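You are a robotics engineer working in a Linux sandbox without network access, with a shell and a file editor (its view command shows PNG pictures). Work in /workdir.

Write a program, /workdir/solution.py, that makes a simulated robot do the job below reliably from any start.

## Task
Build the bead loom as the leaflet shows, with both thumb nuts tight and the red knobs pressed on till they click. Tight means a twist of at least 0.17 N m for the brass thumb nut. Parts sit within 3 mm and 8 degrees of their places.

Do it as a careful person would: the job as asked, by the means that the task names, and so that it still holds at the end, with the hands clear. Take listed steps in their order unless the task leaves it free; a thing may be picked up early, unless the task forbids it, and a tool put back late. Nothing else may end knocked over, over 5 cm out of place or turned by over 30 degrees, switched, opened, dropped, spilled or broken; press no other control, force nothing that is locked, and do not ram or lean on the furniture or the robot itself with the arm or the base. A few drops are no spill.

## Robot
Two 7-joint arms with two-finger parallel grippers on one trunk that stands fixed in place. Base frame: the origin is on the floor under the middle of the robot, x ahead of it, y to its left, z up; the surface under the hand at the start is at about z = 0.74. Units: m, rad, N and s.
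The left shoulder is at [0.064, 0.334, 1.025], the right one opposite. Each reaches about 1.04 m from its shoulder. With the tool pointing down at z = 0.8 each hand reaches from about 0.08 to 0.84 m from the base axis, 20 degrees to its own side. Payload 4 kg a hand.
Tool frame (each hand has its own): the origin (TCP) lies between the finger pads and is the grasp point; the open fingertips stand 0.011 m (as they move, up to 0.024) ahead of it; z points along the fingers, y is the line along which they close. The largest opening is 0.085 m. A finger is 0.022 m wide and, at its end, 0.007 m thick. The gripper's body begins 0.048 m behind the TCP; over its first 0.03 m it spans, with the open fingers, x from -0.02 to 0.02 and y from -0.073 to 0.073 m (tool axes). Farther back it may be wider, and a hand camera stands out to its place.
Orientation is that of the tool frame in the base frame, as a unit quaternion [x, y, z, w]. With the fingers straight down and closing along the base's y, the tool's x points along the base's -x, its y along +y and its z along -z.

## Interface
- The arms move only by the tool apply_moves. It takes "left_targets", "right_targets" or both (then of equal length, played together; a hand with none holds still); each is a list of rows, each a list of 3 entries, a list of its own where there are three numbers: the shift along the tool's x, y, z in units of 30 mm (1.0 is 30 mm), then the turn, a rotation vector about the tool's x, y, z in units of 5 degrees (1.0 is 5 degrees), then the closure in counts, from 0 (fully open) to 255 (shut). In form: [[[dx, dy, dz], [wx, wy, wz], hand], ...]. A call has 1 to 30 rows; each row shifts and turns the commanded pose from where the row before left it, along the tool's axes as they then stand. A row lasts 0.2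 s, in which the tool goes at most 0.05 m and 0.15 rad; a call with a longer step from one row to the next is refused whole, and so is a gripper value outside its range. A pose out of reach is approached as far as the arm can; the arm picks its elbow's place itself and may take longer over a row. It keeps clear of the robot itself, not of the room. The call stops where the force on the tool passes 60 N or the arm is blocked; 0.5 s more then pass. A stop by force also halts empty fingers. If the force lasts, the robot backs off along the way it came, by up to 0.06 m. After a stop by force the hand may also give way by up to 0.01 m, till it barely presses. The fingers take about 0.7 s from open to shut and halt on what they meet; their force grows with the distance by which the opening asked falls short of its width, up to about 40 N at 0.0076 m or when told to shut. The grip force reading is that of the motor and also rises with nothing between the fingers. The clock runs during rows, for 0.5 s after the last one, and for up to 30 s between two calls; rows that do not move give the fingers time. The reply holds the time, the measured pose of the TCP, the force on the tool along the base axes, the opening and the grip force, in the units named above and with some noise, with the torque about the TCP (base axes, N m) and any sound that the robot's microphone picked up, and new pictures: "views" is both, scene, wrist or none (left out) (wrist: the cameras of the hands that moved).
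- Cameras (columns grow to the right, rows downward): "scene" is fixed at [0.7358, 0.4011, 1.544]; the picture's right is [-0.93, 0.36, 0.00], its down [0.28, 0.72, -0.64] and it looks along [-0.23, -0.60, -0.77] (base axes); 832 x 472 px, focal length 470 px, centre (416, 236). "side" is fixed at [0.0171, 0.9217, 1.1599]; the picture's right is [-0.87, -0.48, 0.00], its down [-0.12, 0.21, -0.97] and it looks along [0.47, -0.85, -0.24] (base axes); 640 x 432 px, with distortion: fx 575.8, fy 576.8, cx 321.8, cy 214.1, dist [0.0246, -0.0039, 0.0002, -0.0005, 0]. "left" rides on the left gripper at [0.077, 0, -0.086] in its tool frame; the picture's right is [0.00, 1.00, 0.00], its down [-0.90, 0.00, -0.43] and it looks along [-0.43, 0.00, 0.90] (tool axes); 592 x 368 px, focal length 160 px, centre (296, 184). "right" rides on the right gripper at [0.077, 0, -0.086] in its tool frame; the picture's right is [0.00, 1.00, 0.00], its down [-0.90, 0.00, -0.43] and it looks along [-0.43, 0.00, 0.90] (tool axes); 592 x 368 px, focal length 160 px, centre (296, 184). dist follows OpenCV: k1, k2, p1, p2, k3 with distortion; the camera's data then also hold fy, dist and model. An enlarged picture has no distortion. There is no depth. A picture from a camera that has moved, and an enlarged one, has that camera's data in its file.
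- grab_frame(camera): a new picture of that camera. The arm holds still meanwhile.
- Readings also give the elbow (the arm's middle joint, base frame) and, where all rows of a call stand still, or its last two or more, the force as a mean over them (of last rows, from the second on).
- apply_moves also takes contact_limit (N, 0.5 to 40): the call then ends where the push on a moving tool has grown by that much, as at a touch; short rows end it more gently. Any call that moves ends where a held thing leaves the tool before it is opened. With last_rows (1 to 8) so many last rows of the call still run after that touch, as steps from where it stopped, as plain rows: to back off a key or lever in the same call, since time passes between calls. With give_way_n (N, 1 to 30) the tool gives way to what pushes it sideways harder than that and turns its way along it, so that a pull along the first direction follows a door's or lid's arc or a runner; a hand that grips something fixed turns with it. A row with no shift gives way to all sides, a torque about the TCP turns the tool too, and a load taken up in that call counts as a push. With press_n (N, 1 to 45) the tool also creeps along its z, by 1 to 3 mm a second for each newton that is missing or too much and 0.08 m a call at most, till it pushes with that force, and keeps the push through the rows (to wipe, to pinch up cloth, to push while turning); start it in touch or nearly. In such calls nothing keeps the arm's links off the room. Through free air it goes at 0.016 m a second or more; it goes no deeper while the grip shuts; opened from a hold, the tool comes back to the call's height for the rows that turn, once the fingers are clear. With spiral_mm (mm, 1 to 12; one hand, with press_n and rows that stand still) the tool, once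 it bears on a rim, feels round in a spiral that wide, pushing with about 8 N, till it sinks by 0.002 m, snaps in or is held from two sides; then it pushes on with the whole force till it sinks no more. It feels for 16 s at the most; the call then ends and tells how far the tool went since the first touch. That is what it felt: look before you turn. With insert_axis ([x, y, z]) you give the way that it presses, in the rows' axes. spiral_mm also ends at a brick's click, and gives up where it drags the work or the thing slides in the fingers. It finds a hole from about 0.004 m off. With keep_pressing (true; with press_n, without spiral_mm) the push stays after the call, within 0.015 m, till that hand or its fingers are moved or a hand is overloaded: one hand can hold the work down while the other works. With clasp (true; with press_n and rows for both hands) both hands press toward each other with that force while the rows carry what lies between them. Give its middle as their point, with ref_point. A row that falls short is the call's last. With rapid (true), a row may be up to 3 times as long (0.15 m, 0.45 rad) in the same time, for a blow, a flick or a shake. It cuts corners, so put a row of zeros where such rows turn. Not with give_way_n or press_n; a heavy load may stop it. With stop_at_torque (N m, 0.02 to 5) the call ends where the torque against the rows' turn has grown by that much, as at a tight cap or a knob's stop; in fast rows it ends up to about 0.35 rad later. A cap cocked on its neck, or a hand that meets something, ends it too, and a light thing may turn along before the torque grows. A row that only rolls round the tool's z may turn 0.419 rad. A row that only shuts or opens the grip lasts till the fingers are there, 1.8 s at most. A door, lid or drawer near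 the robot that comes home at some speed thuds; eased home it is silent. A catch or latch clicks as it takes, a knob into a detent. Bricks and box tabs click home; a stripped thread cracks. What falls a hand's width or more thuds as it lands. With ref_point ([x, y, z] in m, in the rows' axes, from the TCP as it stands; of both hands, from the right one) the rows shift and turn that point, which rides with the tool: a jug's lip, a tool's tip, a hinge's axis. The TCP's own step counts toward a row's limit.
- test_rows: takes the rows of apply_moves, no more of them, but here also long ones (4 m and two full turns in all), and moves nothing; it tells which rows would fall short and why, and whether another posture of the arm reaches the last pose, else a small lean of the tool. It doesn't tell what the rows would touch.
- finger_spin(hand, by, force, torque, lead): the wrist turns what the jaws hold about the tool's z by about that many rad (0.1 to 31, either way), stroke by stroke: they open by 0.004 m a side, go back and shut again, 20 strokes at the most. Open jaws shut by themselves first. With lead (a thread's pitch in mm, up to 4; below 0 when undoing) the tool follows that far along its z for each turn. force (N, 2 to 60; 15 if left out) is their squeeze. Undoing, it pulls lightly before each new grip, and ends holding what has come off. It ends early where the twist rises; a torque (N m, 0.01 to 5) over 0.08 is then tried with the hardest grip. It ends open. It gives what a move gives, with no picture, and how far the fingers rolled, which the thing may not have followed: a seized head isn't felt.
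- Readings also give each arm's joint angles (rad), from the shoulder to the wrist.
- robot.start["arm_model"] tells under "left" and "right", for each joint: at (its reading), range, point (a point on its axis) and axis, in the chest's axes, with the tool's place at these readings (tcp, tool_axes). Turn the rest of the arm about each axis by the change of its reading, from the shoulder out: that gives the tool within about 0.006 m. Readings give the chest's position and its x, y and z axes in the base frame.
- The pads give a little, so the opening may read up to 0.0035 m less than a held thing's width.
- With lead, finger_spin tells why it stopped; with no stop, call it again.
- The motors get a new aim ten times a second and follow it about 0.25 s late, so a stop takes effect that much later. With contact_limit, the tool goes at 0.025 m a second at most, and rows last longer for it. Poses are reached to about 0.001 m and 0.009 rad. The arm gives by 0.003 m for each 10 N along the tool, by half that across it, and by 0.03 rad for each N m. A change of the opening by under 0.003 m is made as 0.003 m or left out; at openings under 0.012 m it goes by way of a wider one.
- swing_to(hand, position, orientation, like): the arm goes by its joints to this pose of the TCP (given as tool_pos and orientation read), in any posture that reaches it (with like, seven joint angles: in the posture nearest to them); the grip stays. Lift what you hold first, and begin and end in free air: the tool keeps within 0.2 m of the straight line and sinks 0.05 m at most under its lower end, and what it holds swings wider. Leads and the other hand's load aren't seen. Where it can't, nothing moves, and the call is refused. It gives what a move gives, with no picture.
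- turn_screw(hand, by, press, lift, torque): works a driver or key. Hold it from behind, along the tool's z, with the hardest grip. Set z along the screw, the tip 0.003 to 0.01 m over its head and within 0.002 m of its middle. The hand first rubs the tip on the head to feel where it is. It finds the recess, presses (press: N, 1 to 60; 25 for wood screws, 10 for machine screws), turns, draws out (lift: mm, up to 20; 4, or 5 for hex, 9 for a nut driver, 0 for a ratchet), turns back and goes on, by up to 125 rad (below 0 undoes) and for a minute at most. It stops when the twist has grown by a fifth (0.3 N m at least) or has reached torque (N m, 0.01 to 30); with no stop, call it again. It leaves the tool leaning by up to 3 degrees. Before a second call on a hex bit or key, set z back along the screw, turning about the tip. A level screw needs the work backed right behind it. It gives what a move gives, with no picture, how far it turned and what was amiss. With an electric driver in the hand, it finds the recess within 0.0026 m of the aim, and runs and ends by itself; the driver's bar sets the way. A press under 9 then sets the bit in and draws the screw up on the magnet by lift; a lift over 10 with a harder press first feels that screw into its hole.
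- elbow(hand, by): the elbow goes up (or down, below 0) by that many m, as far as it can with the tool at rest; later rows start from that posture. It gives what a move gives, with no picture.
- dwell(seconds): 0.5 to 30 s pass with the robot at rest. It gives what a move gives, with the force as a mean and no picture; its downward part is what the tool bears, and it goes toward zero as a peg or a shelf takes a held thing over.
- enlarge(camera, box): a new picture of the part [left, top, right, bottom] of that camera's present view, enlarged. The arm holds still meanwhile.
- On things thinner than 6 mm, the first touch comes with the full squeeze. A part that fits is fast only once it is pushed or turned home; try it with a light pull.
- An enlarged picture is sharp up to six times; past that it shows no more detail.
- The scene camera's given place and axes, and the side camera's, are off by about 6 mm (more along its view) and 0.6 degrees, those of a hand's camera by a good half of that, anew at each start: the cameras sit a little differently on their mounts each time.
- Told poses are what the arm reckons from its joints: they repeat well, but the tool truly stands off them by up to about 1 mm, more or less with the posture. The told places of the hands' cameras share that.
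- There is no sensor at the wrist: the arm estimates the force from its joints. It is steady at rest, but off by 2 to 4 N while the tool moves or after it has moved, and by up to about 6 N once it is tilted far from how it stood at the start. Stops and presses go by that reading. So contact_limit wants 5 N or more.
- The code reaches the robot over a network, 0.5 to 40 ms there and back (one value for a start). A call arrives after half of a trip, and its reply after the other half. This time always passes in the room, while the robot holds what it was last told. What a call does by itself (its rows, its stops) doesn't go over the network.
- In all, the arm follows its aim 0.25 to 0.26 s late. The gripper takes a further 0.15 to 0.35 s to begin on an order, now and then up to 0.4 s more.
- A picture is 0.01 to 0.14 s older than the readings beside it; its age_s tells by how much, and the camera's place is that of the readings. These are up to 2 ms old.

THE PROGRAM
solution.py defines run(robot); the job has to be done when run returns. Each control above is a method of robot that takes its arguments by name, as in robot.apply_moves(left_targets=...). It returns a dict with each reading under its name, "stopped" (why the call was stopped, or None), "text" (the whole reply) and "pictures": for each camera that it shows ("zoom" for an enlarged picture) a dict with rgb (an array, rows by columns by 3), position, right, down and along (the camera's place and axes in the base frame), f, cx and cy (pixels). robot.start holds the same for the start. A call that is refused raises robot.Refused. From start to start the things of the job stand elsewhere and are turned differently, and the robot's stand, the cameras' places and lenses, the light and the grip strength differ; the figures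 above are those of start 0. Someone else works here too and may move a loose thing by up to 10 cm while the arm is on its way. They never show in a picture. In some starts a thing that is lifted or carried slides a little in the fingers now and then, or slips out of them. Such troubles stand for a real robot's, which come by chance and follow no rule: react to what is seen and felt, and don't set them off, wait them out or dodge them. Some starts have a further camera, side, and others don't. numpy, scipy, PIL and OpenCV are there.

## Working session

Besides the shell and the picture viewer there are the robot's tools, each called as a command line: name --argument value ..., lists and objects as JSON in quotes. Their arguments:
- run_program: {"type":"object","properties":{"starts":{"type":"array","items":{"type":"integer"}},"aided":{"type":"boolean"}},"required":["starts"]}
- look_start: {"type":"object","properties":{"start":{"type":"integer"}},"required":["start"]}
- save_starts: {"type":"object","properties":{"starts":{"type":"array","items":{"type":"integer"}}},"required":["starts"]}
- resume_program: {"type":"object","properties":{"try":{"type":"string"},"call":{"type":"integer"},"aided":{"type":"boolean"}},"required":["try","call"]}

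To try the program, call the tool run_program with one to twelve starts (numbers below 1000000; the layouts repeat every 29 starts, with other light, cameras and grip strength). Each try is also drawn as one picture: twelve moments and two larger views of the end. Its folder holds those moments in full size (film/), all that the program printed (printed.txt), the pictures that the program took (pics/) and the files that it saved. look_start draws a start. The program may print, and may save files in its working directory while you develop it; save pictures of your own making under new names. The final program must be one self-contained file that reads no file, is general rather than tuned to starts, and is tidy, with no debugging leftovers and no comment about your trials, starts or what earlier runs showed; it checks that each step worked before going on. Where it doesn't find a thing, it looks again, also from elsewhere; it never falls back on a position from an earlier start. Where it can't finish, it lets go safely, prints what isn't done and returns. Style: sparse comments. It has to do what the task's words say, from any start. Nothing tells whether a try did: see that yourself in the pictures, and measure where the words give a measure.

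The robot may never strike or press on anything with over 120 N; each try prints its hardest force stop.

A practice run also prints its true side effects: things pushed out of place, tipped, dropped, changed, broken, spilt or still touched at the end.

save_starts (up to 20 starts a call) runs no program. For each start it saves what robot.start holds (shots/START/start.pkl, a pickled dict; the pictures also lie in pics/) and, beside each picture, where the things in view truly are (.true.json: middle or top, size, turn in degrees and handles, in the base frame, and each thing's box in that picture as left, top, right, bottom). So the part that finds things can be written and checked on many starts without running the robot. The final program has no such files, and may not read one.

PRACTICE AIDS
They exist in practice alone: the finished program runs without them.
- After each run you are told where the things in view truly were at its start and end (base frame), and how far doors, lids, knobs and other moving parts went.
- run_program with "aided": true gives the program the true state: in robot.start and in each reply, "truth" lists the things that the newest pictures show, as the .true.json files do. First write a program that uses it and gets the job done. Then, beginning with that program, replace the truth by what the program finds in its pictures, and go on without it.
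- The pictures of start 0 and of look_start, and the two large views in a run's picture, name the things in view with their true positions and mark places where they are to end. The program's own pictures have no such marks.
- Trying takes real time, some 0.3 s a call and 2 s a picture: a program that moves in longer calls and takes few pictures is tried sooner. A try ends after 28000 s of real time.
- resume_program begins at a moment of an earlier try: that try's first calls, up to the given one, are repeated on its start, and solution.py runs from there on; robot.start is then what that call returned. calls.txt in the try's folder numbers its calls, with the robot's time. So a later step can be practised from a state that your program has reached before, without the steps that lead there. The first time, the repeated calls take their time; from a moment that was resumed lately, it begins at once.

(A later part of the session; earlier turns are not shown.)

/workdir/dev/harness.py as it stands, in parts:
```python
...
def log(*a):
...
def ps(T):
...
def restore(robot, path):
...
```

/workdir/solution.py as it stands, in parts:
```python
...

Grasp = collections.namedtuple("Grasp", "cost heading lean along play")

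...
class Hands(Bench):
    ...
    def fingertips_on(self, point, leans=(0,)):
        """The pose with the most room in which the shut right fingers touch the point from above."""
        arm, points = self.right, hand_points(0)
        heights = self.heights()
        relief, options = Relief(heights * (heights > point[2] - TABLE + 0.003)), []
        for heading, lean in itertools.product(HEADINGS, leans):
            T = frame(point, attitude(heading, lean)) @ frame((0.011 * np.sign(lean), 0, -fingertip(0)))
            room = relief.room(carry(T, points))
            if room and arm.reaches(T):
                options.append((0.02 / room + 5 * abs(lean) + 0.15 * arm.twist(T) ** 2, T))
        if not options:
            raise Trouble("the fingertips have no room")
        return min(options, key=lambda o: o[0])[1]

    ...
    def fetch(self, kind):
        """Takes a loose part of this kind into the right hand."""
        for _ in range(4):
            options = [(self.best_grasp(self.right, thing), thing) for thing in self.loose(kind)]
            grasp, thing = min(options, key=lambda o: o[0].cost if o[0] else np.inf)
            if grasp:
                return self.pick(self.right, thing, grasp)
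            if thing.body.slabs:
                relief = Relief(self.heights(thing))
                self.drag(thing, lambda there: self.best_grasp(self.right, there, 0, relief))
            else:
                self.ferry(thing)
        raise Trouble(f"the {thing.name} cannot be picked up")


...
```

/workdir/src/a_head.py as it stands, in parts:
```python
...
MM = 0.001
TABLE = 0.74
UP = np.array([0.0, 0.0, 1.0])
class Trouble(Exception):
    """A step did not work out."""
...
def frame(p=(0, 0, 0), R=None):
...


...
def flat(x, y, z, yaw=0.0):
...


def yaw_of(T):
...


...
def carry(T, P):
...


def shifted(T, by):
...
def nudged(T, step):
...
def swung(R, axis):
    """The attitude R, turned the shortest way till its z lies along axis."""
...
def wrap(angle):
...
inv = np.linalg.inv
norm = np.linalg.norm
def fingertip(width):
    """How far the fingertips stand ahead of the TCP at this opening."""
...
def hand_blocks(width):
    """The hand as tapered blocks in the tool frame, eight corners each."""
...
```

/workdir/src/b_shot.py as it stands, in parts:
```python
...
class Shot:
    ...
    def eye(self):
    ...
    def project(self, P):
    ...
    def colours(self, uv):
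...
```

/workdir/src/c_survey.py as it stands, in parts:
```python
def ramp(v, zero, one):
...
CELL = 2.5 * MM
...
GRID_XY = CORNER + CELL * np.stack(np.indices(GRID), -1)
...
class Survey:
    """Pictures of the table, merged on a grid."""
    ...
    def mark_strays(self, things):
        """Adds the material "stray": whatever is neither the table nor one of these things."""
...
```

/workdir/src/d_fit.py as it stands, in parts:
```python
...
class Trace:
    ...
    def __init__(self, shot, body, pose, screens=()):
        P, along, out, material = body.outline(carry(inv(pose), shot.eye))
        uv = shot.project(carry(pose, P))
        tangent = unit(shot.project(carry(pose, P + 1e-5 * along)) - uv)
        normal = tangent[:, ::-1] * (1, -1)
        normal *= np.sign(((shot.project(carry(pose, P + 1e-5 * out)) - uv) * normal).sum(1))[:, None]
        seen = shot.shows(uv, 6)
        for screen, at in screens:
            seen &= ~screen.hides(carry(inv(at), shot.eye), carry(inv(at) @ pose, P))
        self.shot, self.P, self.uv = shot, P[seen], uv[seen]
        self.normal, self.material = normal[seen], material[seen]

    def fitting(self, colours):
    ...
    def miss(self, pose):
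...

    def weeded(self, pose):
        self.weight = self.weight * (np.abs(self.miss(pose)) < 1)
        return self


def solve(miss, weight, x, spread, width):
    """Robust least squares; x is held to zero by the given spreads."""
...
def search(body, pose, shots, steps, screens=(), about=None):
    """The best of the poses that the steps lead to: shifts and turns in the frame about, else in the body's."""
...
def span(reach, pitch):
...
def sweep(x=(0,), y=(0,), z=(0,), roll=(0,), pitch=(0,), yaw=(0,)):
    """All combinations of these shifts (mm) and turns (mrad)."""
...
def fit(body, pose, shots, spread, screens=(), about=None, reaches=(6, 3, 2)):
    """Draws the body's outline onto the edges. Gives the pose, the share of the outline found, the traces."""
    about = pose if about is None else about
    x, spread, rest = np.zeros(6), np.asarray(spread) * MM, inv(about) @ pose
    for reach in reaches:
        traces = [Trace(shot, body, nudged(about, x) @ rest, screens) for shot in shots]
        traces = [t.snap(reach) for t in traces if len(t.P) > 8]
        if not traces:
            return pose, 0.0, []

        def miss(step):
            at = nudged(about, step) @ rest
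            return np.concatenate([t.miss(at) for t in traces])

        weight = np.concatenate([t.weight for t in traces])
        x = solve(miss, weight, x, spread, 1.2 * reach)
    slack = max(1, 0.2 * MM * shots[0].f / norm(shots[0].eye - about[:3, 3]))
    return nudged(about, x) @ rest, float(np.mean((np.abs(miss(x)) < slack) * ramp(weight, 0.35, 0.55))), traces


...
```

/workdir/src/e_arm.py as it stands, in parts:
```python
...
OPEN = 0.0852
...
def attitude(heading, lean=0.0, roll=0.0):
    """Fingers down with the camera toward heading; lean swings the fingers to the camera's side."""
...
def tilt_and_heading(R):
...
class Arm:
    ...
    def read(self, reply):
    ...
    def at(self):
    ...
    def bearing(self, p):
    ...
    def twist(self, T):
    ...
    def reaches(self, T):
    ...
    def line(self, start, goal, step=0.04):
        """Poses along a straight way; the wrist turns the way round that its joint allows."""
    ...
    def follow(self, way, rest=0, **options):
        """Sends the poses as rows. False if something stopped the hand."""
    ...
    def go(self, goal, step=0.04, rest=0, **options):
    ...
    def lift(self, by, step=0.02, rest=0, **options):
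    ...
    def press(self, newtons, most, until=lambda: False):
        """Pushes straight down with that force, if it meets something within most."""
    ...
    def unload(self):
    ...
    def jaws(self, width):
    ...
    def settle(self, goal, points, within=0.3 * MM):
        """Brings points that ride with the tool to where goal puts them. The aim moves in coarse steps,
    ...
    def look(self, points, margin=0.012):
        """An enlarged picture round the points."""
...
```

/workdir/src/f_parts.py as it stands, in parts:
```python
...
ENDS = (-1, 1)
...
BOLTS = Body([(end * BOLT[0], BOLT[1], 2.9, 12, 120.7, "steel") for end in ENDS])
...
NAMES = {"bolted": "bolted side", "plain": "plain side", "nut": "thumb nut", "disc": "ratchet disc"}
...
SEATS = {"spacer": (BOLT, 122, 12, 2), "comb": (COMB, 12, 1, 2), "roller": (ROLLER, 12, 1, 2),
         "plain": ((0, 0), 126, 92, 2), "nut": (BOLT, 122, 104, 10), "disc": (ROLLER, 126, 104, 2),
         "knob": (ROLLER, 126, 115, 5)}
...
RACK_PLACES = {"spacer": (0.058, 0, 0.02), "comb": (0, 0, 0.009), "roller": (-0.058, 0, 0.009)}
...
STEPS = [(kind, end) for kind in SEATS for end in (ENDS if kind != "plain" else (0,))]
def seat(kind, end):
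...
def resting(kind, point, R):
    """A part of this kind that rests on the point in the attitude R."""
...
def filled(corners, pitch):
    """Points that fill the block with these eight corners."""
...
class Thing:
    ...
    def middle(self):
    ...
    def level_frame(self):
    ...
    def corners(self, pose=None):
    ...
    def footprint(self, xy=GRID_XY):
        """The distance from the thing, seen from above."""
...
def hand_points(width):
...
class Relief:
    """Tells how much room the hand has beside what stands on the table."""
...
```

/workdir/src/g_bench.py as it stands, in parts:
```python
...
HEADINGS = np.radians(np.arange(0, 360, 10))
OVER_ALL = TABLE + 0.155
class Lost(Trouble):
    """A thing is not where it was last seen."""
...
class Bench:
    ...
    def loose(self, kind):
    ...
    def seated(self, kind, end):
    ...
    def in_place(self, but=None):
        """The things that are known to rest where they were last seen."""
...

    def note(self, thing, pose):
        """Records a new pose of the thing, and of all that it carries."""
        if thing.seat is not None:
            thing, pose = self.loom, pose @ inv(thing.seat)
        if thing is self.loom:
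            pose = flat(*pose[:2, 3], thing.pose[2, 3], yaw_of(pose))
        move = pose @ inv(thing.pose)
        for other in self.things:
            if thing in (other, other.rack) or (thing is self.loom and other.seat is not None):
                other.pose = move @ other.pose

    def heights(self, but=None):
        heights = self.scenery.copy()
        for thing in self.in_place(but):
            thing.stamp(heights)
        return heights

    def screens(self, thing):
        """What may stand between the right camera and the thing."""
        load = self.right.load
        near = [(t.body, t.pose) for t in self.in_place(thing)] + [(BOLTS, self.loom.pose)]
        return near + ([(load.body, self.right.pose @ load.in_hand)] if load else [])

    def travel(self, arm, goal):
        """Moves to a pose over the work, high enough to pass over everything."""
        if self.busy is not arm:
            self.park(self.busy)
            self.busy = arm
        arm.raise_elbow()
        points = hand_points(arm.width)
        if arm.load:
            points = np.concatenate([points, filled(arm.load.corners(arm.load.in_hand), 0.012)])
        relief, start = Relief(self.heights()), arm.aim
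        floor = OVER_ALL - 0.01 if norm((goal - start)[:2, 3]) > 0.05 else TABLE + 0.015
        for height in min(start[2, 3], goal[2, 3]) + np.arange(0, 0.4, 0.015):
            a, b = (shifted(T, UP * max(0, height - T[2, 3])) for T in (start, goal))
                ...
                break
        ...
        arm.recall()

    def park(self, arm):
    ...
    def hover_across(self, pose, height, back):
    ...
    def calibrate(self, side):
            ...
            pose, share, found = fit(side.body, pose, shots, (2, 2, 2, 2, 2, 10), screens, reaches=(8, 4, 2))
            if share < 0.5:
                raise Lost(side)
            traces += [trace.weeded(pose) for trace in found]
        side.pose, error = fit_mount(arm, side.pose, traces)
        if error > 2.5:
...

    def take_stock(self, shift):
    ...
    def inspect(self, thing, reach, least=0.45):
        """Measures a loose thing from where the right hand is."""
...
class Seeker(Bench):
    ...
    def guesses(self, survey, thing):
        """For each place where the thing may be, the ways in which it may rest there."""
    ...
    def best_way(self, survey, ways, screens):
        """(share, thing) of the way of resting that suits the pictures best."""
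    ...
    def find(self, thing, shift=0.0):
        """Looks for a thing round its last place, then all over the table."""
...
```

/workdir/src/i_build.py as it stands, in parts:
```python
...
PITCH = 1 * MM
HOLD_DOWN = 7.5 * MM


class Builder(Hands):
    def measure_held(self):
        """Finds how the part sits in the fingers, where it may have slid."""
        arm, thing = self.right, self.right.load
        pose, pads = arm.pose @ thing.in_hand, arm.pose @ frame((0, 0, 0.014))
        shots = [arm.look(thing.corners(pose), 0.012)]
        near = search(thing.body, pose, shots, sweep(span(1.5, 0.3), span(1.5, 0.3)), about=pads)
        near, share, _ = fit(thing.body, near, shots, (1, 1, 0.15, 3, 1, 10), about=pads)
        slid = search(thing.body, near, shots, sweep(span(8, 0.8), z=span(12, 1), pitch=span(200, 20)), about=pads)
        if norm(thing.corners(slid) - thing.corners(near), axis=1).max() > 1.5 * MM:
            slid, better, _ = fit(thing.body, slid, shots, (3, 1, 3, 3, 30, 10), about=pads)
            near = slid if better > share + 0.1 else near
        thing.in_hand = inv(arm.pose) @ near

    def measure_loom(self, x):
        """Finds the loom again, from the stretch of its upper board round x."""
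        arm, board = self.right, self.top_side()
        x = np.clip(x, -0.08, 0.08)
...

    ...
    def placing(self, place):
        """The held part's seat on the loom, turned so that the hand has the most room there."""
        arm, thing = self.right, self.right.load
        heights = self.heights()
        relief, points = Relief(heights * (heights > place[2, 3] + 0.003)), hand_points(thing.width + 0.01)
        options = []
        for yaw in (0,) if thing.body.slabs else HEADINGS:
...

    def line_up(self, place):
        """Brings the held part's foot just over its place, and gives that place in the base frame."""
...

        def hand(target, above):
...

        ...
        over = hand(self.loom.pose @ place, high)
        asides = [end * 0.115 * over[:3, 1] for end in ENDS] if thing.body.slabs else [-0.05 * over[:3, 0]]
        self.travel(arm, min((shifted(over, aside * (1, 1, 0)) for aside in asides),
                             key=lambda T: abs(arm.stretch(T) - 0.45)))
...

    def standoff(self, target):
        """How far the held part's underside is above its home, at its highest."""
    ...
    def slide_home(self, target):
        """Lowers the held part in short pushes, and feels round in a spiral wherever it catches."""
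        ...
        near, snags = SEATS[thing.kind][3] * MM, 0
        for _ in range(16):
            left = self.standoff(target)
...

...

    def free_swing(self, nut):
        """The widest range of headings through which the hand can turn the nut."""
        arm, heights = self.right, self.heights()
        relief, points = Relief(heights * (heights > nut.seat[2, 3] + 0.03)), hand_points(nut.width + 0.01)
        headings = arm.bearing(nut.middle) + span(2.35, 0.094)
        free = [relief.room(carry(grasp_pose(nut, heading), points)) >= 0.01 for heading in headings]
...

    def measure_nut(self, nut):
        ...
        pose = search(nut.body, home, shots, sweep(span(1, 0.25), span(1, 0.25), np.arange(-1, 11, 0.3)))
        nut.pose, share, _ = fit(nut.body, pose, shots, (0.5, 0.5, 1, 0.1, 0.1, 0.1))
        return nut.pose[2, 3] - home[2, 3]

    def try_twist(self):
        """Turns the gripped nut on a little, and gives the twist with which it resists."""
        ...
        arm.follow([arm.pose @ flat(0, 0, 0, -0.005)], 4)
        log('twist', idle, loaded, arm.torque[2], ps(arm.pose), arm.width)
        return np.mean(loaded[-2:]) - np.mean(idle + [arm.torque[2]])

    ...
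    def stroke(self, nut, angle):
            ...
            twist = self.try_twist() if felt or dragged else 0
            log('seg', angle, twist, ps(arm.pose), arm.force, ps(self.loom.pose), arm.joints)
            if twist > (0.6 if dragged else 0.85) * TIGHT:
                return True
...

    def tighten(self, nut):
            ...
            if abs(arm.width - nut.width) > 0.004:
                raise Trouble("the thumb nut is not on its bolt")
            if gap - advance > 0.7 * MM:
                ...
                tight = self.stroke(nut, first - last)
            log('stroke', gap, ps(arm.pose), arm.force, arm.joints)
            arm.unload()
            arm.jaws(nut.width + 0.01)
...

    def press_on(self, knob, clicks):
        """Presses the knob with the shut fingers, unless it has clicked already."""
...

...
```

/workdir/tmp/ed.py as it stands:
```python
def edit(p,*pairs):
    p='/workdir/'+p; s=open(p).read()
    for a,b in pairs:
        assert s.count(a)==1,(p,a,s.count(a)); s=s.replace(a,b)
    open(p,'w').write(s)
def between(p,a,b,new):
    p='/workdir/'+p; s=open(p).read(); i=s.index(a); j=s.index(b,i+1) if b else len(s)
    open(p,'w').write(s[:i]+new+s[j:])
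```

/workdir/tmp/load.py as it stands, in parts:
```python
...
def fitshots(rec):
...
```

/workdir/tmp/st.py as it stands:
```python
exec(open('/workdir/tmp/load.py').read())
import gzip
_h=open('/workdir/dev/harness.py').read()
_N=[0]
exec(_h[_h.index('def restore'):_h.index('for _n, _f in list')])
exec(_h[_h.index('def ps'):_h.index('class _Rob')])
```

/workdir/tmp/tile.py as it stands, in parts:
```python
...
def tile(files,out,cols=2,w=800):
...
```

```bash
cd /workdir && cat > src/h_hands.py <<'E'
# ---------------------------------------------------------------- picking up and putting down

Grasp = collections.namedtuple("Grasp", "cost heading lean along play")
# Taken with such a lean, a part can be tipped a quarter turn without the hand meeting the table.
RIGHTING = (0.85, 0.95)


def grasp_pose(thing, heading, lean=0.0, along=0.0):
    if thing.body.slabs or thing.lying:
        heading += wrap(2 * (yaw_of(thing.level_frame()) - heading)) / 2
    R, tip = attitude(heading, lean), fingertip(thing.width)
    if thing.lying:
        low = carry(thing.pose, UP * max(thing.grip, 0.011)) - UP * min(thing.width / 2 - 1.5 * MM, 0.009)
    elif thing.kind in RACK_PLACES:
        return frame(carry(thing.pose, UP * (thing.grip + 0.012)) - R[:, 2] * (tip - 0.012), R)
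    else:
        low = thing.middle + along * thing.pose[:3, 0] + UP * (thing.grip - thing.height / 2)
    offset = R @ (-np.clip(0.015 * lean, -0.009, 0.009), 0, tip)
    lowest = min((R @ (x, 0, tip))[2] for x in (-0.011, 0.011))
    return frame((*(low - offset)[:2], low[2] - lowest), R)


def squared(held):
    """A part's pose in the tool frame, once the pads have centred it."""
    return frame(held[:3, 3] * (1, 0, 1), swung(held[:3, :3], held[:3, 2] * (1, 0, 1)))


class Hands(Seeker):
    def grasps(self, arm, thing, leans, relief):
        """The grasps that are in reach and have room. The more room and the less lean, the lower the cost."""
        headings = HEADINGS
        if thing.body.slabs or thing.lying:
            headings = yaw_of(thing.level_frame()) + np.array([np.pi] if leans is RIGHTING else [np.pi, 0])
        alongs = span(0.03, 0.015) if thing.body.slabs else (0,)
        hands = {play: hand_points(thing.width + play) for play in (0.014, 0.007)[:1 + arm.calibrated]}
        for heading, lean, along in itertools.product(headings, leans, alongs):
            T = grasp_pose(thing, heading, lean, along)
            if arm.reaches(T) and arm.reaches(shifted(T, UP * 0.025)):
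                strain = 5 * abs(lean) + 80 * abs(along) + 0.15 * arm.twist(T) ** 2 + 20 * abs(T[:, 1] @ thing.pose[:, 2])
                for play, points in hands.items():
                    room = relief.room(carry(T, points))
                    if room:
                        yield Grasp(0.02 / room + 0.02 / play + strain, heading, lean, along, play)

    def useful_grasp(self, thing, relief):
        """The right hand's best grasp for taking the thing to the loom or for standing it up, or None."""
        arm, most = self.right, 0.75 if thing.kind in RACK_PLACES else 0.125 if thing.body.slabs else 0.375
        grasps = self.grasps(arm, thing, span(most, 0.125) if thing.upright else RIGHTING, relief)
        if thing.body.slabs:
            onto_loom = self.loom.pose @ seat(thing.kind, 0) @ frame(UP * 0.044) @ inv(thing.pose)
            grasps = [grasp for grasp in grasps if arm.reaches(onto_loom @ grasp_pose(thing, *grasp[1:4]))]
        return min(grasps, default=None)

    def pick(self, arm, thing, grasp):
        def pose(above=0.0):
            return shifted(grasp_pose(thing, *grasp[1:4]), UP * above)

        clear = thing.height - thing.grip + 0.012 if thing.upright else 0.04
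        self.travel(arm, pose(max(clear + 0.02, OVER_ALL + 0.02 - pose()[2, 3])))
        if arm.calibrated:
            arm.jaws(OPEN)
            self.inspect(thing.rack or thing, 10)
        arm.jaws(thing.width + grasp.play)
        if arm.go(pose(clear), 0.02, rest=2):
            if arm.calibrated:
                self.inspect(thing, 3, 0.35)
            arm.follow(arm.line(pose(clear + 0.005), pose(), 0.004), contact_limit=10)
        short = arm.at[2] - pose()[2, 3] + 1.5 * MM if arm.stopped else 0
        if short > 4 * MM:
            raise Lost(thing)
        arm.settle(pose(short), np.zeros((1, 3)), 0.6 * MM)
        arm.jaws(0)
        if abs(arm.width - thing.width) > 0.004:
            arm.jaws(max(arm.width, thing.width) + grasp.play)
            raise Lost(thing)
        arm.load, thing.in_hand, thing.rack = thing, squared(inv(arm.pose) @ thing.pose), None
        arm.lift(0.025, 0.005)

    def let_go(self, arm):
        thing = arm.load
        arm.load = thing.in_hand = None
        arm.unload()
        arm.jaws(thing.width + 0.01)
        arm.lift(max(thing.height - thing.grip + 0.02, 0.05), 0.012)

    def set_down(self, arm, pose):
        """Lowers the held thing till it, or a fingertip, touches down, and lets go."""
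        thing = arm.load
        T = pose @ inv(thing.in_hand)
        self.travel(arm, shifted(T, UP * 0.025))
        sunk = TABLE + MM - carry(T, hand_blocks(thing.width)[0])[:, 2].min()
        if not arm.go(shifted(T, UP * max(0, sunk)), 0.002, contact_limit=10):
            arm.lift(MM)
        thing.pose = pose
        self.let_go(arm)

    def free_spots(self, thing):
        """Places on the bare table in easy reach of the right hand, the roomy and near ones first."""
        room = ndimage.distance_transform_edt(self.heights(thing) == 0) * CELL
        away = norm(GRID_XY - self.right.shoulder[:2], axis=-1)
        cost = norm(GRID_XY - thing.middle[:2], axis=-1) - 8 * np.minimum(room, thing.length / 2 + 0.04)
        free = (self.bare & (room > thing.width / 2 + 0.012) & (away > 0.33) & (away < self.right.reach - 0.04))[::8, ::8]
        return GRID_XY[::8, ::8][free][np.argsort(cost[::8, ::8][free])]

    def landings(self, arm, thing, grasp, tip):
        """(cost, pose) of ways to put the thing down, tipped by that angle, so that the right hand can use it."""
        held = squared(inv(grasp_pose(thing, *grasp[1:4])) @ thing.pose)
        relief = self.relief(TABLE, thing)
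        points = np.concatenate([hand_points(thing.width + 0.014), filled(thing.corners(held), 0.008)])
        for spot in self.free_spots(thing):
            for swing in sorted(span(2.1, 0.35), key=abs):
                R = attitude(arm.bearing(spot) + swing, grasp.lean + tip) @ held[:3, :3]
                level = R[:, 2] * ((0, 0, 1) if abs(R[2, 2]) > 0.7 else (1, 1, 0))
                there = resting(thing.kind, np.append(spot, TABLE), swung(R, level))
                T = there.pose @ inv(held)
                if arm.reaches(T) and arm.reaches(shifted(T, UP * 0.025)) and relief.room(carry(T, points)) >= 0.01:
                    onward = self.useful_grasp(there, relief)
                    if onward:
                        yield onward.cost + 0.02 / relief.room(carry(T, points)), there.pose
                        break

    def ferry(self, thing, options, tip=0.0):
        """Moves an awkwardly placed part with one of these (arm, grasp)."""
        for arm, grasp in sorted(options, key=lambda o: o[1].cost + 1.5 * (o[0] is self.left))[:40:4]:
            places = list(itertools.islice(self.landings(arm, thing, grasp, tip), 6))
            if places:
                break
        else:
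            return False
        if not arm.calibrated:
            before = thing.middle
            self.find(thing)
            if norm(thing.middle - before) > 0.015:
                return True
        self.pick(arm, thing, grasp)
        self.set_down(arm, min(places, key=lambda place: round(place[0], 1))[1])
        if not thing.upright:
            self.find(thing)
        return True

    def fingertips_on(self, point, leans=(0,)):
        """The pose with the most room in which the shut right fingers touch the point from above."""
        arm, points = self.right, hand_points(0)
        relief, options = self.relief(point[2]), []
        for heading, lean in itertools.product(HEADINGS, leans):
            T = frame(point, attitude(heading, lean)) @ frame((0.011 * np.sign(lean), 0, -fingertip(0)))
            room = relief.room(carry(T, points))
            if room and arm.reaches(T):
                options.append((0.02 / room + 5 * abs(lean) + 0.15 * arm.twist(T) ** 2, T))
        if not options:
            raise Trouble("the fingertips have no room")
        return min(options, key=lambda o: o[0])[1]

    def drag(self, board):
        """Slides a board over the table with the fingertips, to the nearest place where it can be taken."""
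        arm, taken, relief = self.right, self.heights(board) > 0, self.relief(TABLE, board)
        for length, angle in itertools.product(np.arange(0.025, 0.16, 0.015), (0, 0.5, -0.5, 1, -1, 1.57, -1.57, 3.14)):
            way = -length * attitude(arm.bearing(board.middle) + angle)[:, 0]
            stages = [Thing(board.kind, shifted(board.pose, t * way)) for t in (0.35, 0.7, 1)]
            if not any(taken[stage.footprint() < 0.002].any() for stage in stages) and all(
                    self.useful_grasp(stage, relief) for stage in stages[1:]):
                break
        else:
            return False
        T = self.fingertips_on(carry(board.pose, UP * board.height), np.arange(0, 0.7, 0.1))
        self.travel(arm, shifted(T, UP * 0.14))
        self.inspect(board, 10)
        arm.jaws(0)
        arm.go(shifted(T, UP * 0.006), 0.02)
        if not arm.press(10, 0.012):
            raise Lost(board)
        arm.go(shifted(arm.aim, way), 0.004)
        arm.lift(0.04, 0.006)
        self.note(board, shifted(board.pose, way))
        self.find(board)
        return True

    def fetch(self, kind):
        """Takes a loose part of this kind into the right hand."""
        for _ in range(6):
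            options = [(thing, self.relief(thing.corners()[:, 2].min(), thing)) for thing in self.loose(kind)]
            options = [(self.useful_grasp(*option), *option) for option in options]
            grasp, thing, relief = min(options, key=lambda o: o[0].cost if o[0] else np.inf)
            if grasp and (thing.upright or kind in RACK_PLACES):
                return self.pick(self.right, thing, grasp)
            if grasp and self.ferry(thing, [(self.right, grasp)], -np.pi / 2):
                continue
            if thing.body.slabs and self.drag(thing):
                continue
            options = [(arm, grasp) for arm in (self.right, self.left)
                       for grasp in self.grasps(arm, thing, span(0.75, 0.125), relief)]
            if thing.rack or not self.ferry(thing, options):
                break
        raise Trouble(f"the {thing.name} cannot be picked up")


E
cat > /tmp/e1.py <<'E'
exec(open('/workdir/tmp/ed.py').read())
edit('src/g_bench.py',('''    def screens(self, thing):''','''    def relief(self, floor, but=None):
        """Of all that rises over that level."""
        heights = self.heights(but)
        return Relief(heights * (heights > floor - TABLE + 0.003))

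    def screens(self, thing):'''))
between('src/i_build.py','    def measure_held(self):','    def measure_loom','''    def measure_held(self):
        """Finds how the part sits in the fingers, where it may have slid down or turned."""
        arm, thing = self.right, self.right.load
        pose, most = arm.pose @ thing.in_hand, min((thing.height - thing.grip) / MM - 2, 30)
        pads = frame(carry(arm.pose, UP * 0.014), attitude(tilt_and_heading(arm.pose)[1]))
        shots = [arm.look([thing.corners(pose), thing.corners(pose) - UP * most * MM / 2], 0.012)]
        steps = [sweep(span(1.2, 0.3), span(1.5, 0.3)), sweep(y=span(1.5, 0.3), z=np.arange(2.5, most, 0.5))]
        pose = search(thing.body, pose, shots, np.concatenate(steps), about=pads)
        pose, share, _ = fit(thing.body, pose, shots, (1, 1, 0.05, 3, 1, 10), about=pads)
        if share < 0.6:
            turned = search(thing.body, pose, shots, sweep(span(8, 0.8), z=span(8, 1), pitch=span(200, 20)), about=pads)
            turned, better, _ = fit(thing.body, turned, shots, (3, 1, 3, 3, 30, 10), about=pads)
            pose = turned if better > share + 0.15 else pose
        thing.in_hand = inv(arm.pose) @ pose

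''')
edit('src/i_build.py',
('''        if share < 0.5:
            raise Lost(board)
        self.note(board, pose)
''','''        if share < 0.42:
            raise Lost(board)
        self.note(board, pose)
        return shots
'''),
('''        heights = self.heights()
        relief, points = Relief(heights * (heights > place[2, 3] + 0.003)), hand_points(thing.width + 0.01)
''','''        relief, points = self.relief(TABLE + place[2, 3]), hand_points(thing.width + 0.01)
'''),
('''else [-0.05 * over[:3, 0]]
''','''else [
            -(0.05 + 0.17 * min(0, over[2, 0])) * over[:3, 0]]
'''),
('''        arm, heights = self.right, self.heights()
        relief, points = Relief(heights * (heights > nut.seat[2, 3] + 0.03)), hand_points(nut.width + 0.01)
''','''        arm, relief, points = self.right, self.relief(TABLE + nut.seat[2, 3] + 0.027), hand_points(nut.width + 0.01)
'''),
('''        nut.pose, share, _ = fit(nut.body, pose, shots, (0.5, 0.5, 1, 0.1, 0.1, 0.1))
''','''        nut.pose, share, _ = fit(nut.body, pose, shots, (0.5, 0.5, 1, 0.1, 0.1, 0.1))
        if share < 0.3:
            raise Lost(nut)
'''),
('''raise Trouble("the thumb nut is not on its bolt")''','''raise Lost(nut)'''),
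('''        log('twist', idle, loaded, arm.torque[2], ps(arm.pose), arm.width)
''',''),
('''            log('seg', angle, twist, ps(arm.pose), arm.force, ps(self.loom.pose), arm.joints)
''',''),
('''            log('stroke', gap, ps(arm.pose), arm.force, arm.joints)
''',''),
)
between('src/i_build.py','        for _ in range(16):','    def free_swing','''        for _ in range(20):
            left = self.standoff(target)
            if 0.045 < left < 0.1 and arm.lift(0.01 - left, 0.005, contact_limit=15):
                continue
            arm.lift(-np.clip(left + 0.003, 0.003, 0.008), 1.2 * MM, rest=1)
            if arm.at[2] - arm.aim[2, 3] < 1.8 * MM and self.standoff(target) > -0.008:
                continue
            arm.unload()
            if self.standoff(target) < near or snags == 3:
                break
            snags += 1
            arm.follow([], 3, press_n=10, spiral_mm=2 + snags, insert_axis=(-arm.aim[2, :3]).tolist())
            if left - self.standoff(target) < 0.002 and snags > 1:
                break
        if not -0.002 < self.standoff(target) < near:
            self.measure_held()
        return -0.007 < self.standoff(target) < near + MM

    def review(self):
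        """Checks that no hole for a comb or roller shows dark and empty."""
        self.hover_across(self.loom.pose, 0.2, 0.077)
        self.right.jaws(OPEN)
        angles = np.linspace(0, 2 * np.pi, 16)
        ring = 0.013 * np.stack([np.cos(angles), np.sin(angles), 0 * angles], 1)
        for kind, (end, shot) in itertools.product(("comb", "roller"), zip(ENDS, self.measure_loom(0))):
            mouth = self.loom.pose @ seat(kind, end) @ frame(UP * 0.011)
            hole, wood = (shot.colours(shot.project(carry(mouth, P)))[:, 0] for P in (0.12 * ring, ring))
            if hole.mean() < 0.45 * np.median(wood):
                self.find(self.seated(kind, end))
                if not self.seated(kind, end):
                    raise Trouble(f"a {kind} has left its hole")
                self.seated(kind, end).done = True

    def put_on(self, kind, end):
        arm = self.right
        if not arm.load:
            if kind == "plain":
                self.review()
            self.fetch(kind)
        thing, place = arm.load, self.placing(seat(kind, end))
        target = self.line_up(place)
        if not self.slide_home(target):
            arm.lift(SEATS[kind][1] * MM + 0.01 - place[2, 3] - self.standoff(target), 0.003)
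            raise Trouble(f"the {thing.name} does not go home")
        thing.seat, thing.pose = place, self.loom.pose @ place
        self.let_go(arm)
        return thing

''')
between('src/i_build.py','    def press_on(self',None,'''    def press_on(self, knob):
        """Presses the knob with the shut fingers till it clicks."""
        arm, clicks = self.right, self.right.clicks
        home = self.fingertips_on(carry(self.loom.pose @ knob.seat, UP * knob.height))
        self.travel(arm, shifted(home, UP * 0.04))
        arm.jaws(0)
        arm.go(shifted(home, UP * 0.007), 0.01, rest=1)
        arm.press(53, 0.012, until=lambda: arm.clicks > clicks)
        arm.go(shifted(home, UP * 0.04), 0.006)
        if arm.clicks == clicks:
            self.measure_loom(knob.seat[0, 3])
            raise Lost(knob)

    def step(self, kind, end):
        clicks = self.right.clicks
        thing = self.seated(kind, end) or self.put_on(kind, end)
        if kind == "nut":
            self.tighten(thing)
        if kind == "knob" and self.right.clicks == clicks:
            self.press_on(thing)
        thing.done = True

    def take_in(self, trouble):
        """Marks what went astray."""
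        arm = self.busy
        if isinstance(trouble, Slipped):
            thing = arm.load
            thing.lost, thing.pose = True, arm.pose @ thing.in_hand
            arm.load = thing.in_hand = None
        if isinstance(trouble, Lost):
            trouble.thing.lost = (trouble.thing.rack or trouble.thing).lost = True

    def get_clear(self, keep):
        """Frees and raises the hand at work. It puts back what it holds, unless that is the kind to keep."""
        arm = self.busy
        if not arm.load and arm.closure == 255 and arm.width > 0.005:
            arm.unload()
            arm.jaws(arm.width + 0.01)
        arm.lift(np.clip(OVER_ALL + 0.02 - arm.at[2], 0, 0.1), 0.01)
        if arm.load and (arm.load.kind != keep or arm is self.left):
            self.set_down(arm, arm.load.pose)

    def prepare(self):
        self.park(self.right)
        for shift in SHIFTS:
            try:
                return self.take_stock(shift)
            except Trouble as error:
                trouble = error
        raise trouble

    def undone(self):
        return [step for step in STEPS if not (self.seated(*step) and self.seated(*step).done)]

    def assemble(self):
        failures, trouble = collections.Counter(), None
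        while self.undone():
            step = self.undone()[0]
            if failures[step] == TRIES:
                raise Trouble(str(trouble))
            try:
                if trouble:
                    regrip = failures[step] % 3 == 2 and step[0] not in RACK_PLACES
                    self.get_clear(None if regrip else step[0])
                    self.find_lost(SHIFTS[failures[step] % len(SHIFTS) - 1])
                    trouble = None
                else:
                    self.step(*step)
            except (Trouble, self.robot.Refused) as error:
                trouble = error
                failures[step] += 1
                self.take_in(trouble)

    def finish(self):
        self.get_clear(None)
        self.park(self.busy)


def run(robot):
    builder = Builder(robot)
    try:
        builder.prepare()
        builder.assemble()
    except (Trouble, robot.Refused) as trouble:
        print(f"Stopped: {trouble}. Not done:", ", ".join(NAMES.get(kind, kind) for kind, _ in builder.undone()))
    try:
        builder.finish()
    except (Trouble, robot.Refused) as trouble:
        print(f"The hand is not parked: {trouble}.")
''')
edit('src/i_build.py',('HOLD_DOWN = 7.5 * MM\n','HOLD_DOWN = 7.5 * MM\nTRIES = 9\nSHIFTS = (0.0, 0.03, -0.03)\n'))
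E
python3 /tmp/e1.py
```

```text
(no output)
```

```bash
cd /workdir && cat > /tmp/e2.py <<'E'
exec(open('/workdir/tmp/ed.py').read())
edit('src/d_fit.py',
('''    slack = max(1, 0.2 * MM * shots[0].f / norm(shots[0].eye - about[:3, 3]))
    return nudged(about, x) @ rest, float(np.mean((np.abs(miss(x)) < slack) * ramp(weight, 0.35, 0.55))), traces
''','''    pose = nudged(about, x) @ rest
    return pose, float(np.concatenate([t.found(pose) for t in traces]).mean()), traces


def firmness(pose, traces):
    """The share of the outline found, counting the edges that run in the direction where it is least."""
    if not traces:
        return 0.0
    normal, found = np.concatenate([t.normal for t in traces]), np.concatenate([t.found(pose) for t in traces])
    return np.linalg.eigvals(np.linalg.solve(normal.T @ normal + 5 * np.eye(2), (normal.T * found) @ normal)).real.min()
'''),
('''    def weeded(self, pose):''','''    def found(self, pose):
        slack = max(1, 0.2 * MM * self.shot.f / norm(self.shot.eye - carry(pose, self.P.mean(0))))
        return (np.abs(self.miss(pose)) < slack) * ramp(self.weight, 0.35, 0.55)

    def weeded(self, pose):'''),
('''        self.normal, self.material = normal[seen], material[seen]
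''','''        self.normal, self.material, self.in_view = normal[seen], material[seen], seen.mean()
'''))
between('src/g_bench.py','    def note(self','    def heights(','''    def riders(self, thing):
        """All that moves with the thing, itself included."""
        on_loom = [t for t in self.things if t is self.loom or t.seat is not None]
        return on_loom if thing in on_loom else [t for t in self.things if thing in (t, t.rack)]

    def note(self, thing, pose):
        if self.loom in self.riders(thing):
            pose = flat(*pose[:2, 3], thing.pose[2, 3], yaw_of(pose))
        move = pose @ inv(thing.pose)
        for rider in self.riders(thing):
            rider.pose = move @ rider.pose

''')
between('src/g_bench.py','    def screens(self','    def travel(','''    def screens(self, thing, pose=None):
        """What may stand between the right camera and the thing, were it at that pose."""
        load, move = self.right.load, np.eye(4) if pose is None else pose @ inv(thing.pose)
        poses = {t: t.pose for t in self.in_place() + [self.loom]} | {t: move @ t.pose for t in self.riders(thing)}
        if load:
            poses[load] = self.right.pose @ load.in_hand
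        return [(t.body, at) for t, at in poses.items() if t is not thing] + [(BOLTS, poses[self.loom])]

''')
E
python3 /tmp/e2.py; cat > tmp/ident2.py <<'E'
exec(open('tmp/st.py').read())
Builder=type('B',(Seeker,),{})
for r in map(int,sys.argv[1:]):
    for D in pickle.load(open(f'runs/025_start{r}/drops.pkl','rb'))[:-1]:
        b=restore(None,f'runs/025_start{r}/state_{D["call"]:04d}_drop.pkl')
        th=Thing(D['kind'],D['at']); th.lost=True; b.things.append(th)
        S=fitshots(D); sv=Survey(S,b.right.white); t0=time.time(); sc=b.screens(th)
        tr=min([t for t in D['truth'] if th.kind in t['name'] and ('knob' in t['name'])==(th.kind=='knob')],key=lambda t:norm(t['centre'][:2]-th.middle[:2]))
        L=sorted([b.best_way(sv,w,sc) for w in b.guesses(sv,th)],key=lambda f:-f[0])
        o=[]
        for sh,f in L[:4]:
            p,s,T=fit(f.body,f.pose,S,(.01,)*6,sc,reaches=(2,))
            if not T: continue
            col=np.concatenate([t.fitting(t.shot.colours(t.uv-2.5*t.normal)) for t in T]).mean()
            o.append('%s sh%.2f f%.2f v%.2f c%.2f d%3.0f'%('*' if norm(f.middle-tr['centre'])<.008 else ' ',sh,firmness(p,T),sum(t.in_view for t in T)/4,col,norm((f.middle-th.middle)[:2])*1000))
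        print(r,D['call'],'%-6s'%th.kind,'z%.3f t%3.0f'%(tr['centre'][2],tr['tilt']),'|'.join(o),flush=True)
E
python3 tmp/ident2.py 1 2 5 > tmp/o1.txt & python3 tmp/ident2.py 7 8 > tmp/o2.txt; wait; cat tmp/o1.txt tmp/o2.txt
```

```text
7 95 knob   z0.753 t 90 * sh0.88 f0.78 v1.00 c1.00 d 71
7 117 spacer z0.749 t 90   sh0.85 f0.12 v0.10 c0.99 d 60|* sh0.85 f0.72 v1.00 c1.00 d 66|* sh0.85 f0.71 v1.00 c1.00 d 66|* sh0.84 f0.73 v1.00 c1.00 d 66
7 139 comb   z0.759 t 90   sh0.53 f0.27 v0.53 c0.72 d285|  sh0.45 f0.32 v1.00 c0.61 d230|  sh0.43 f0.31 v0.28 c0.26 d249|  sh0.38 f0.28 v0.67 c0.79 d225
7 160 roller z0.812 t  0 * sh0.87 f0.83 v1.00 c1.00 d  2|  sh0.56 f0.54 v0.47 c0.44 d152|  sh0.43 f0.07 v0.67 c0.32 d240|  sh0.40 f0.34 v1.00 c0.77 d 83
7 181 disc   z0.770 t  0   sh0.93 f0.86 v1.00 c1.00 d 32|  sh0.69 f0.06 v0.05 c1.00 d247|  sh0.56 f0.15 v0.07 c1.00 d246|  sh0.36 f0.08 v0.52 c0.99 d301
7 206 nut    z0.745 t  0   sh0.90 f0.82 v1.00 c0.96 d 98|  sh0.33 f0.15 v0.67 c0.01 d188|  sh0.21 f0.17 v0.88 c0.00 d131
7 227 knob   z0.750 t  0   sh0.89 f0.81 v1.00 c1.00 d 16
8 94 knob   z0.753 t 90 * sh0.77 f0.69 v1.00 c1.00 d  9|  sh0.66 f0.59 v0.59 c0.94 d186|  sh0.61 f0.40 v0.55 c0.86 d186|  sh0.11 f0.07 v1.00 c0.00 d113
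8 116 spacer z0.749 t 90   sh1.00 f0.36 v0.05 c0.88 d 51|  sh0.94 f0.14 v0.03 c1.00 d 77|* sh0.88 f0.75 v1.00 c0.97 d 57|* sh0.88 f0.75 v1.00 c0.97 d 57
8 137 comb   z0.800 t  0 * sh0.77 f0.70 v1.00 c0.70 d  1|  sh0.34 f0.32 v1.00 c0.51 d 84|  sh0.27 f0.21 v0.77 c0.60 d253
8 161 roller z0.812 t  0 * sh0.84 f0.80 v1.00 c1.00 d  1|  sh0.40 f0.34 v0.25 c0.00 d244|  sh0.25 f0.24 v1.00 c0.84 d148|  sh0.25 f0.07 v0.55 c0.00 d149
8 184 disc   z0.744 t  0 * sh0.95 f0.89 v1.00 c1.00 d 11|  sh0.71 f0.34 v0.04 c1.00 d307|  sh0.56 f0.24 v0.10 c1.00 d317|  sh0.49 f0.33 v0.46 c0.66 d346
8 206 nut    z0.745 t180 * sh0.79 f0.72 v1.00 c0.94 d 58|  sh0.25 f0.18 v0.90 c0.00 d124|  sh0.22 f0.12 v0.91 c0.00 d 90Traceback (most recent call last):
  File "/workdir/tmp/ident2.py", line 4, in <module>
    for D in pickle.load(open(f'runs/025_start{r}/drops.pkl','rb'))[:-1]:
                         ~~~~^^^^^^^^^^^^^^^^^^^^^^^^^^^^^^^^^^^^^
FileNotFoundError: [Errno 2] No such file or directory: 'runs/025_start1/drops.pkl'
```

```bash
cd /workdir && cat > tmp/x1.py <<'E'
exec(open('tmp/st.py').read())
Builder=type('B',(Seeker,),{})
ims=[]
for r in (2,5,7,8):
    for D in pickle.load(open(f'runs/025_start{r}/drops.pkl','rb'))[:-1]:
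        if D['kind'] not in ('comb','roller'): continue
        b=restore(None,f'runs/025_start{r}/state_{D["call"]:04d}_drop.pkl')
        th=Thing(D['kind'],D['at']); th.lost=True; b.things.append(th)
        tr=min([t for t in D['truth'] if th.kind in t['name'] and ('knob' in t['name'])==(th.kind=='knob')],key=lambda t:norm(t['centre'][:2]-th.middle[:2]))
        print(r,th.kind,tr['centre'],tr['tilt'])
        if tr['tilt']<30: continue
        S=fitshots(D); sv=Survey(S,b.right.white); sv.mark_strays(b.in_place(th))
        s=S[1]; u=tuple(map(float,s.project(np.array(tr['centre']))))
        c=np.log((s.smooth+4)/(b.right.white+4))
        for im in (s.rgb,np.dstack([sv.kept['stray'][1][...,0]*255]*3),np.dstack([(c[...,1]-c[...,2])*500]*3)):
            ims.append(cv2.getRectSubPix(im.clip(0,255).astype(np.uint8),(200,140),u))
tile(ims,'tmp/a.jpg',3,450)
E
python3 tmp/x1.py
```

```text
2 comb [0.532, 0.068, 0.762] 94
2 roller [0.482, -0.041, 0.812] 0
5 comb [0.512, 0.053, 0.747] 90
7 comb [0.533, -0.303, 0.759] 90
7 roller [0.572, -0.375, 0.812] 0
8 comb [0.677, -0.491, 0.8] 0
8 roller [0.557, -0.026, 0.812] 0
```

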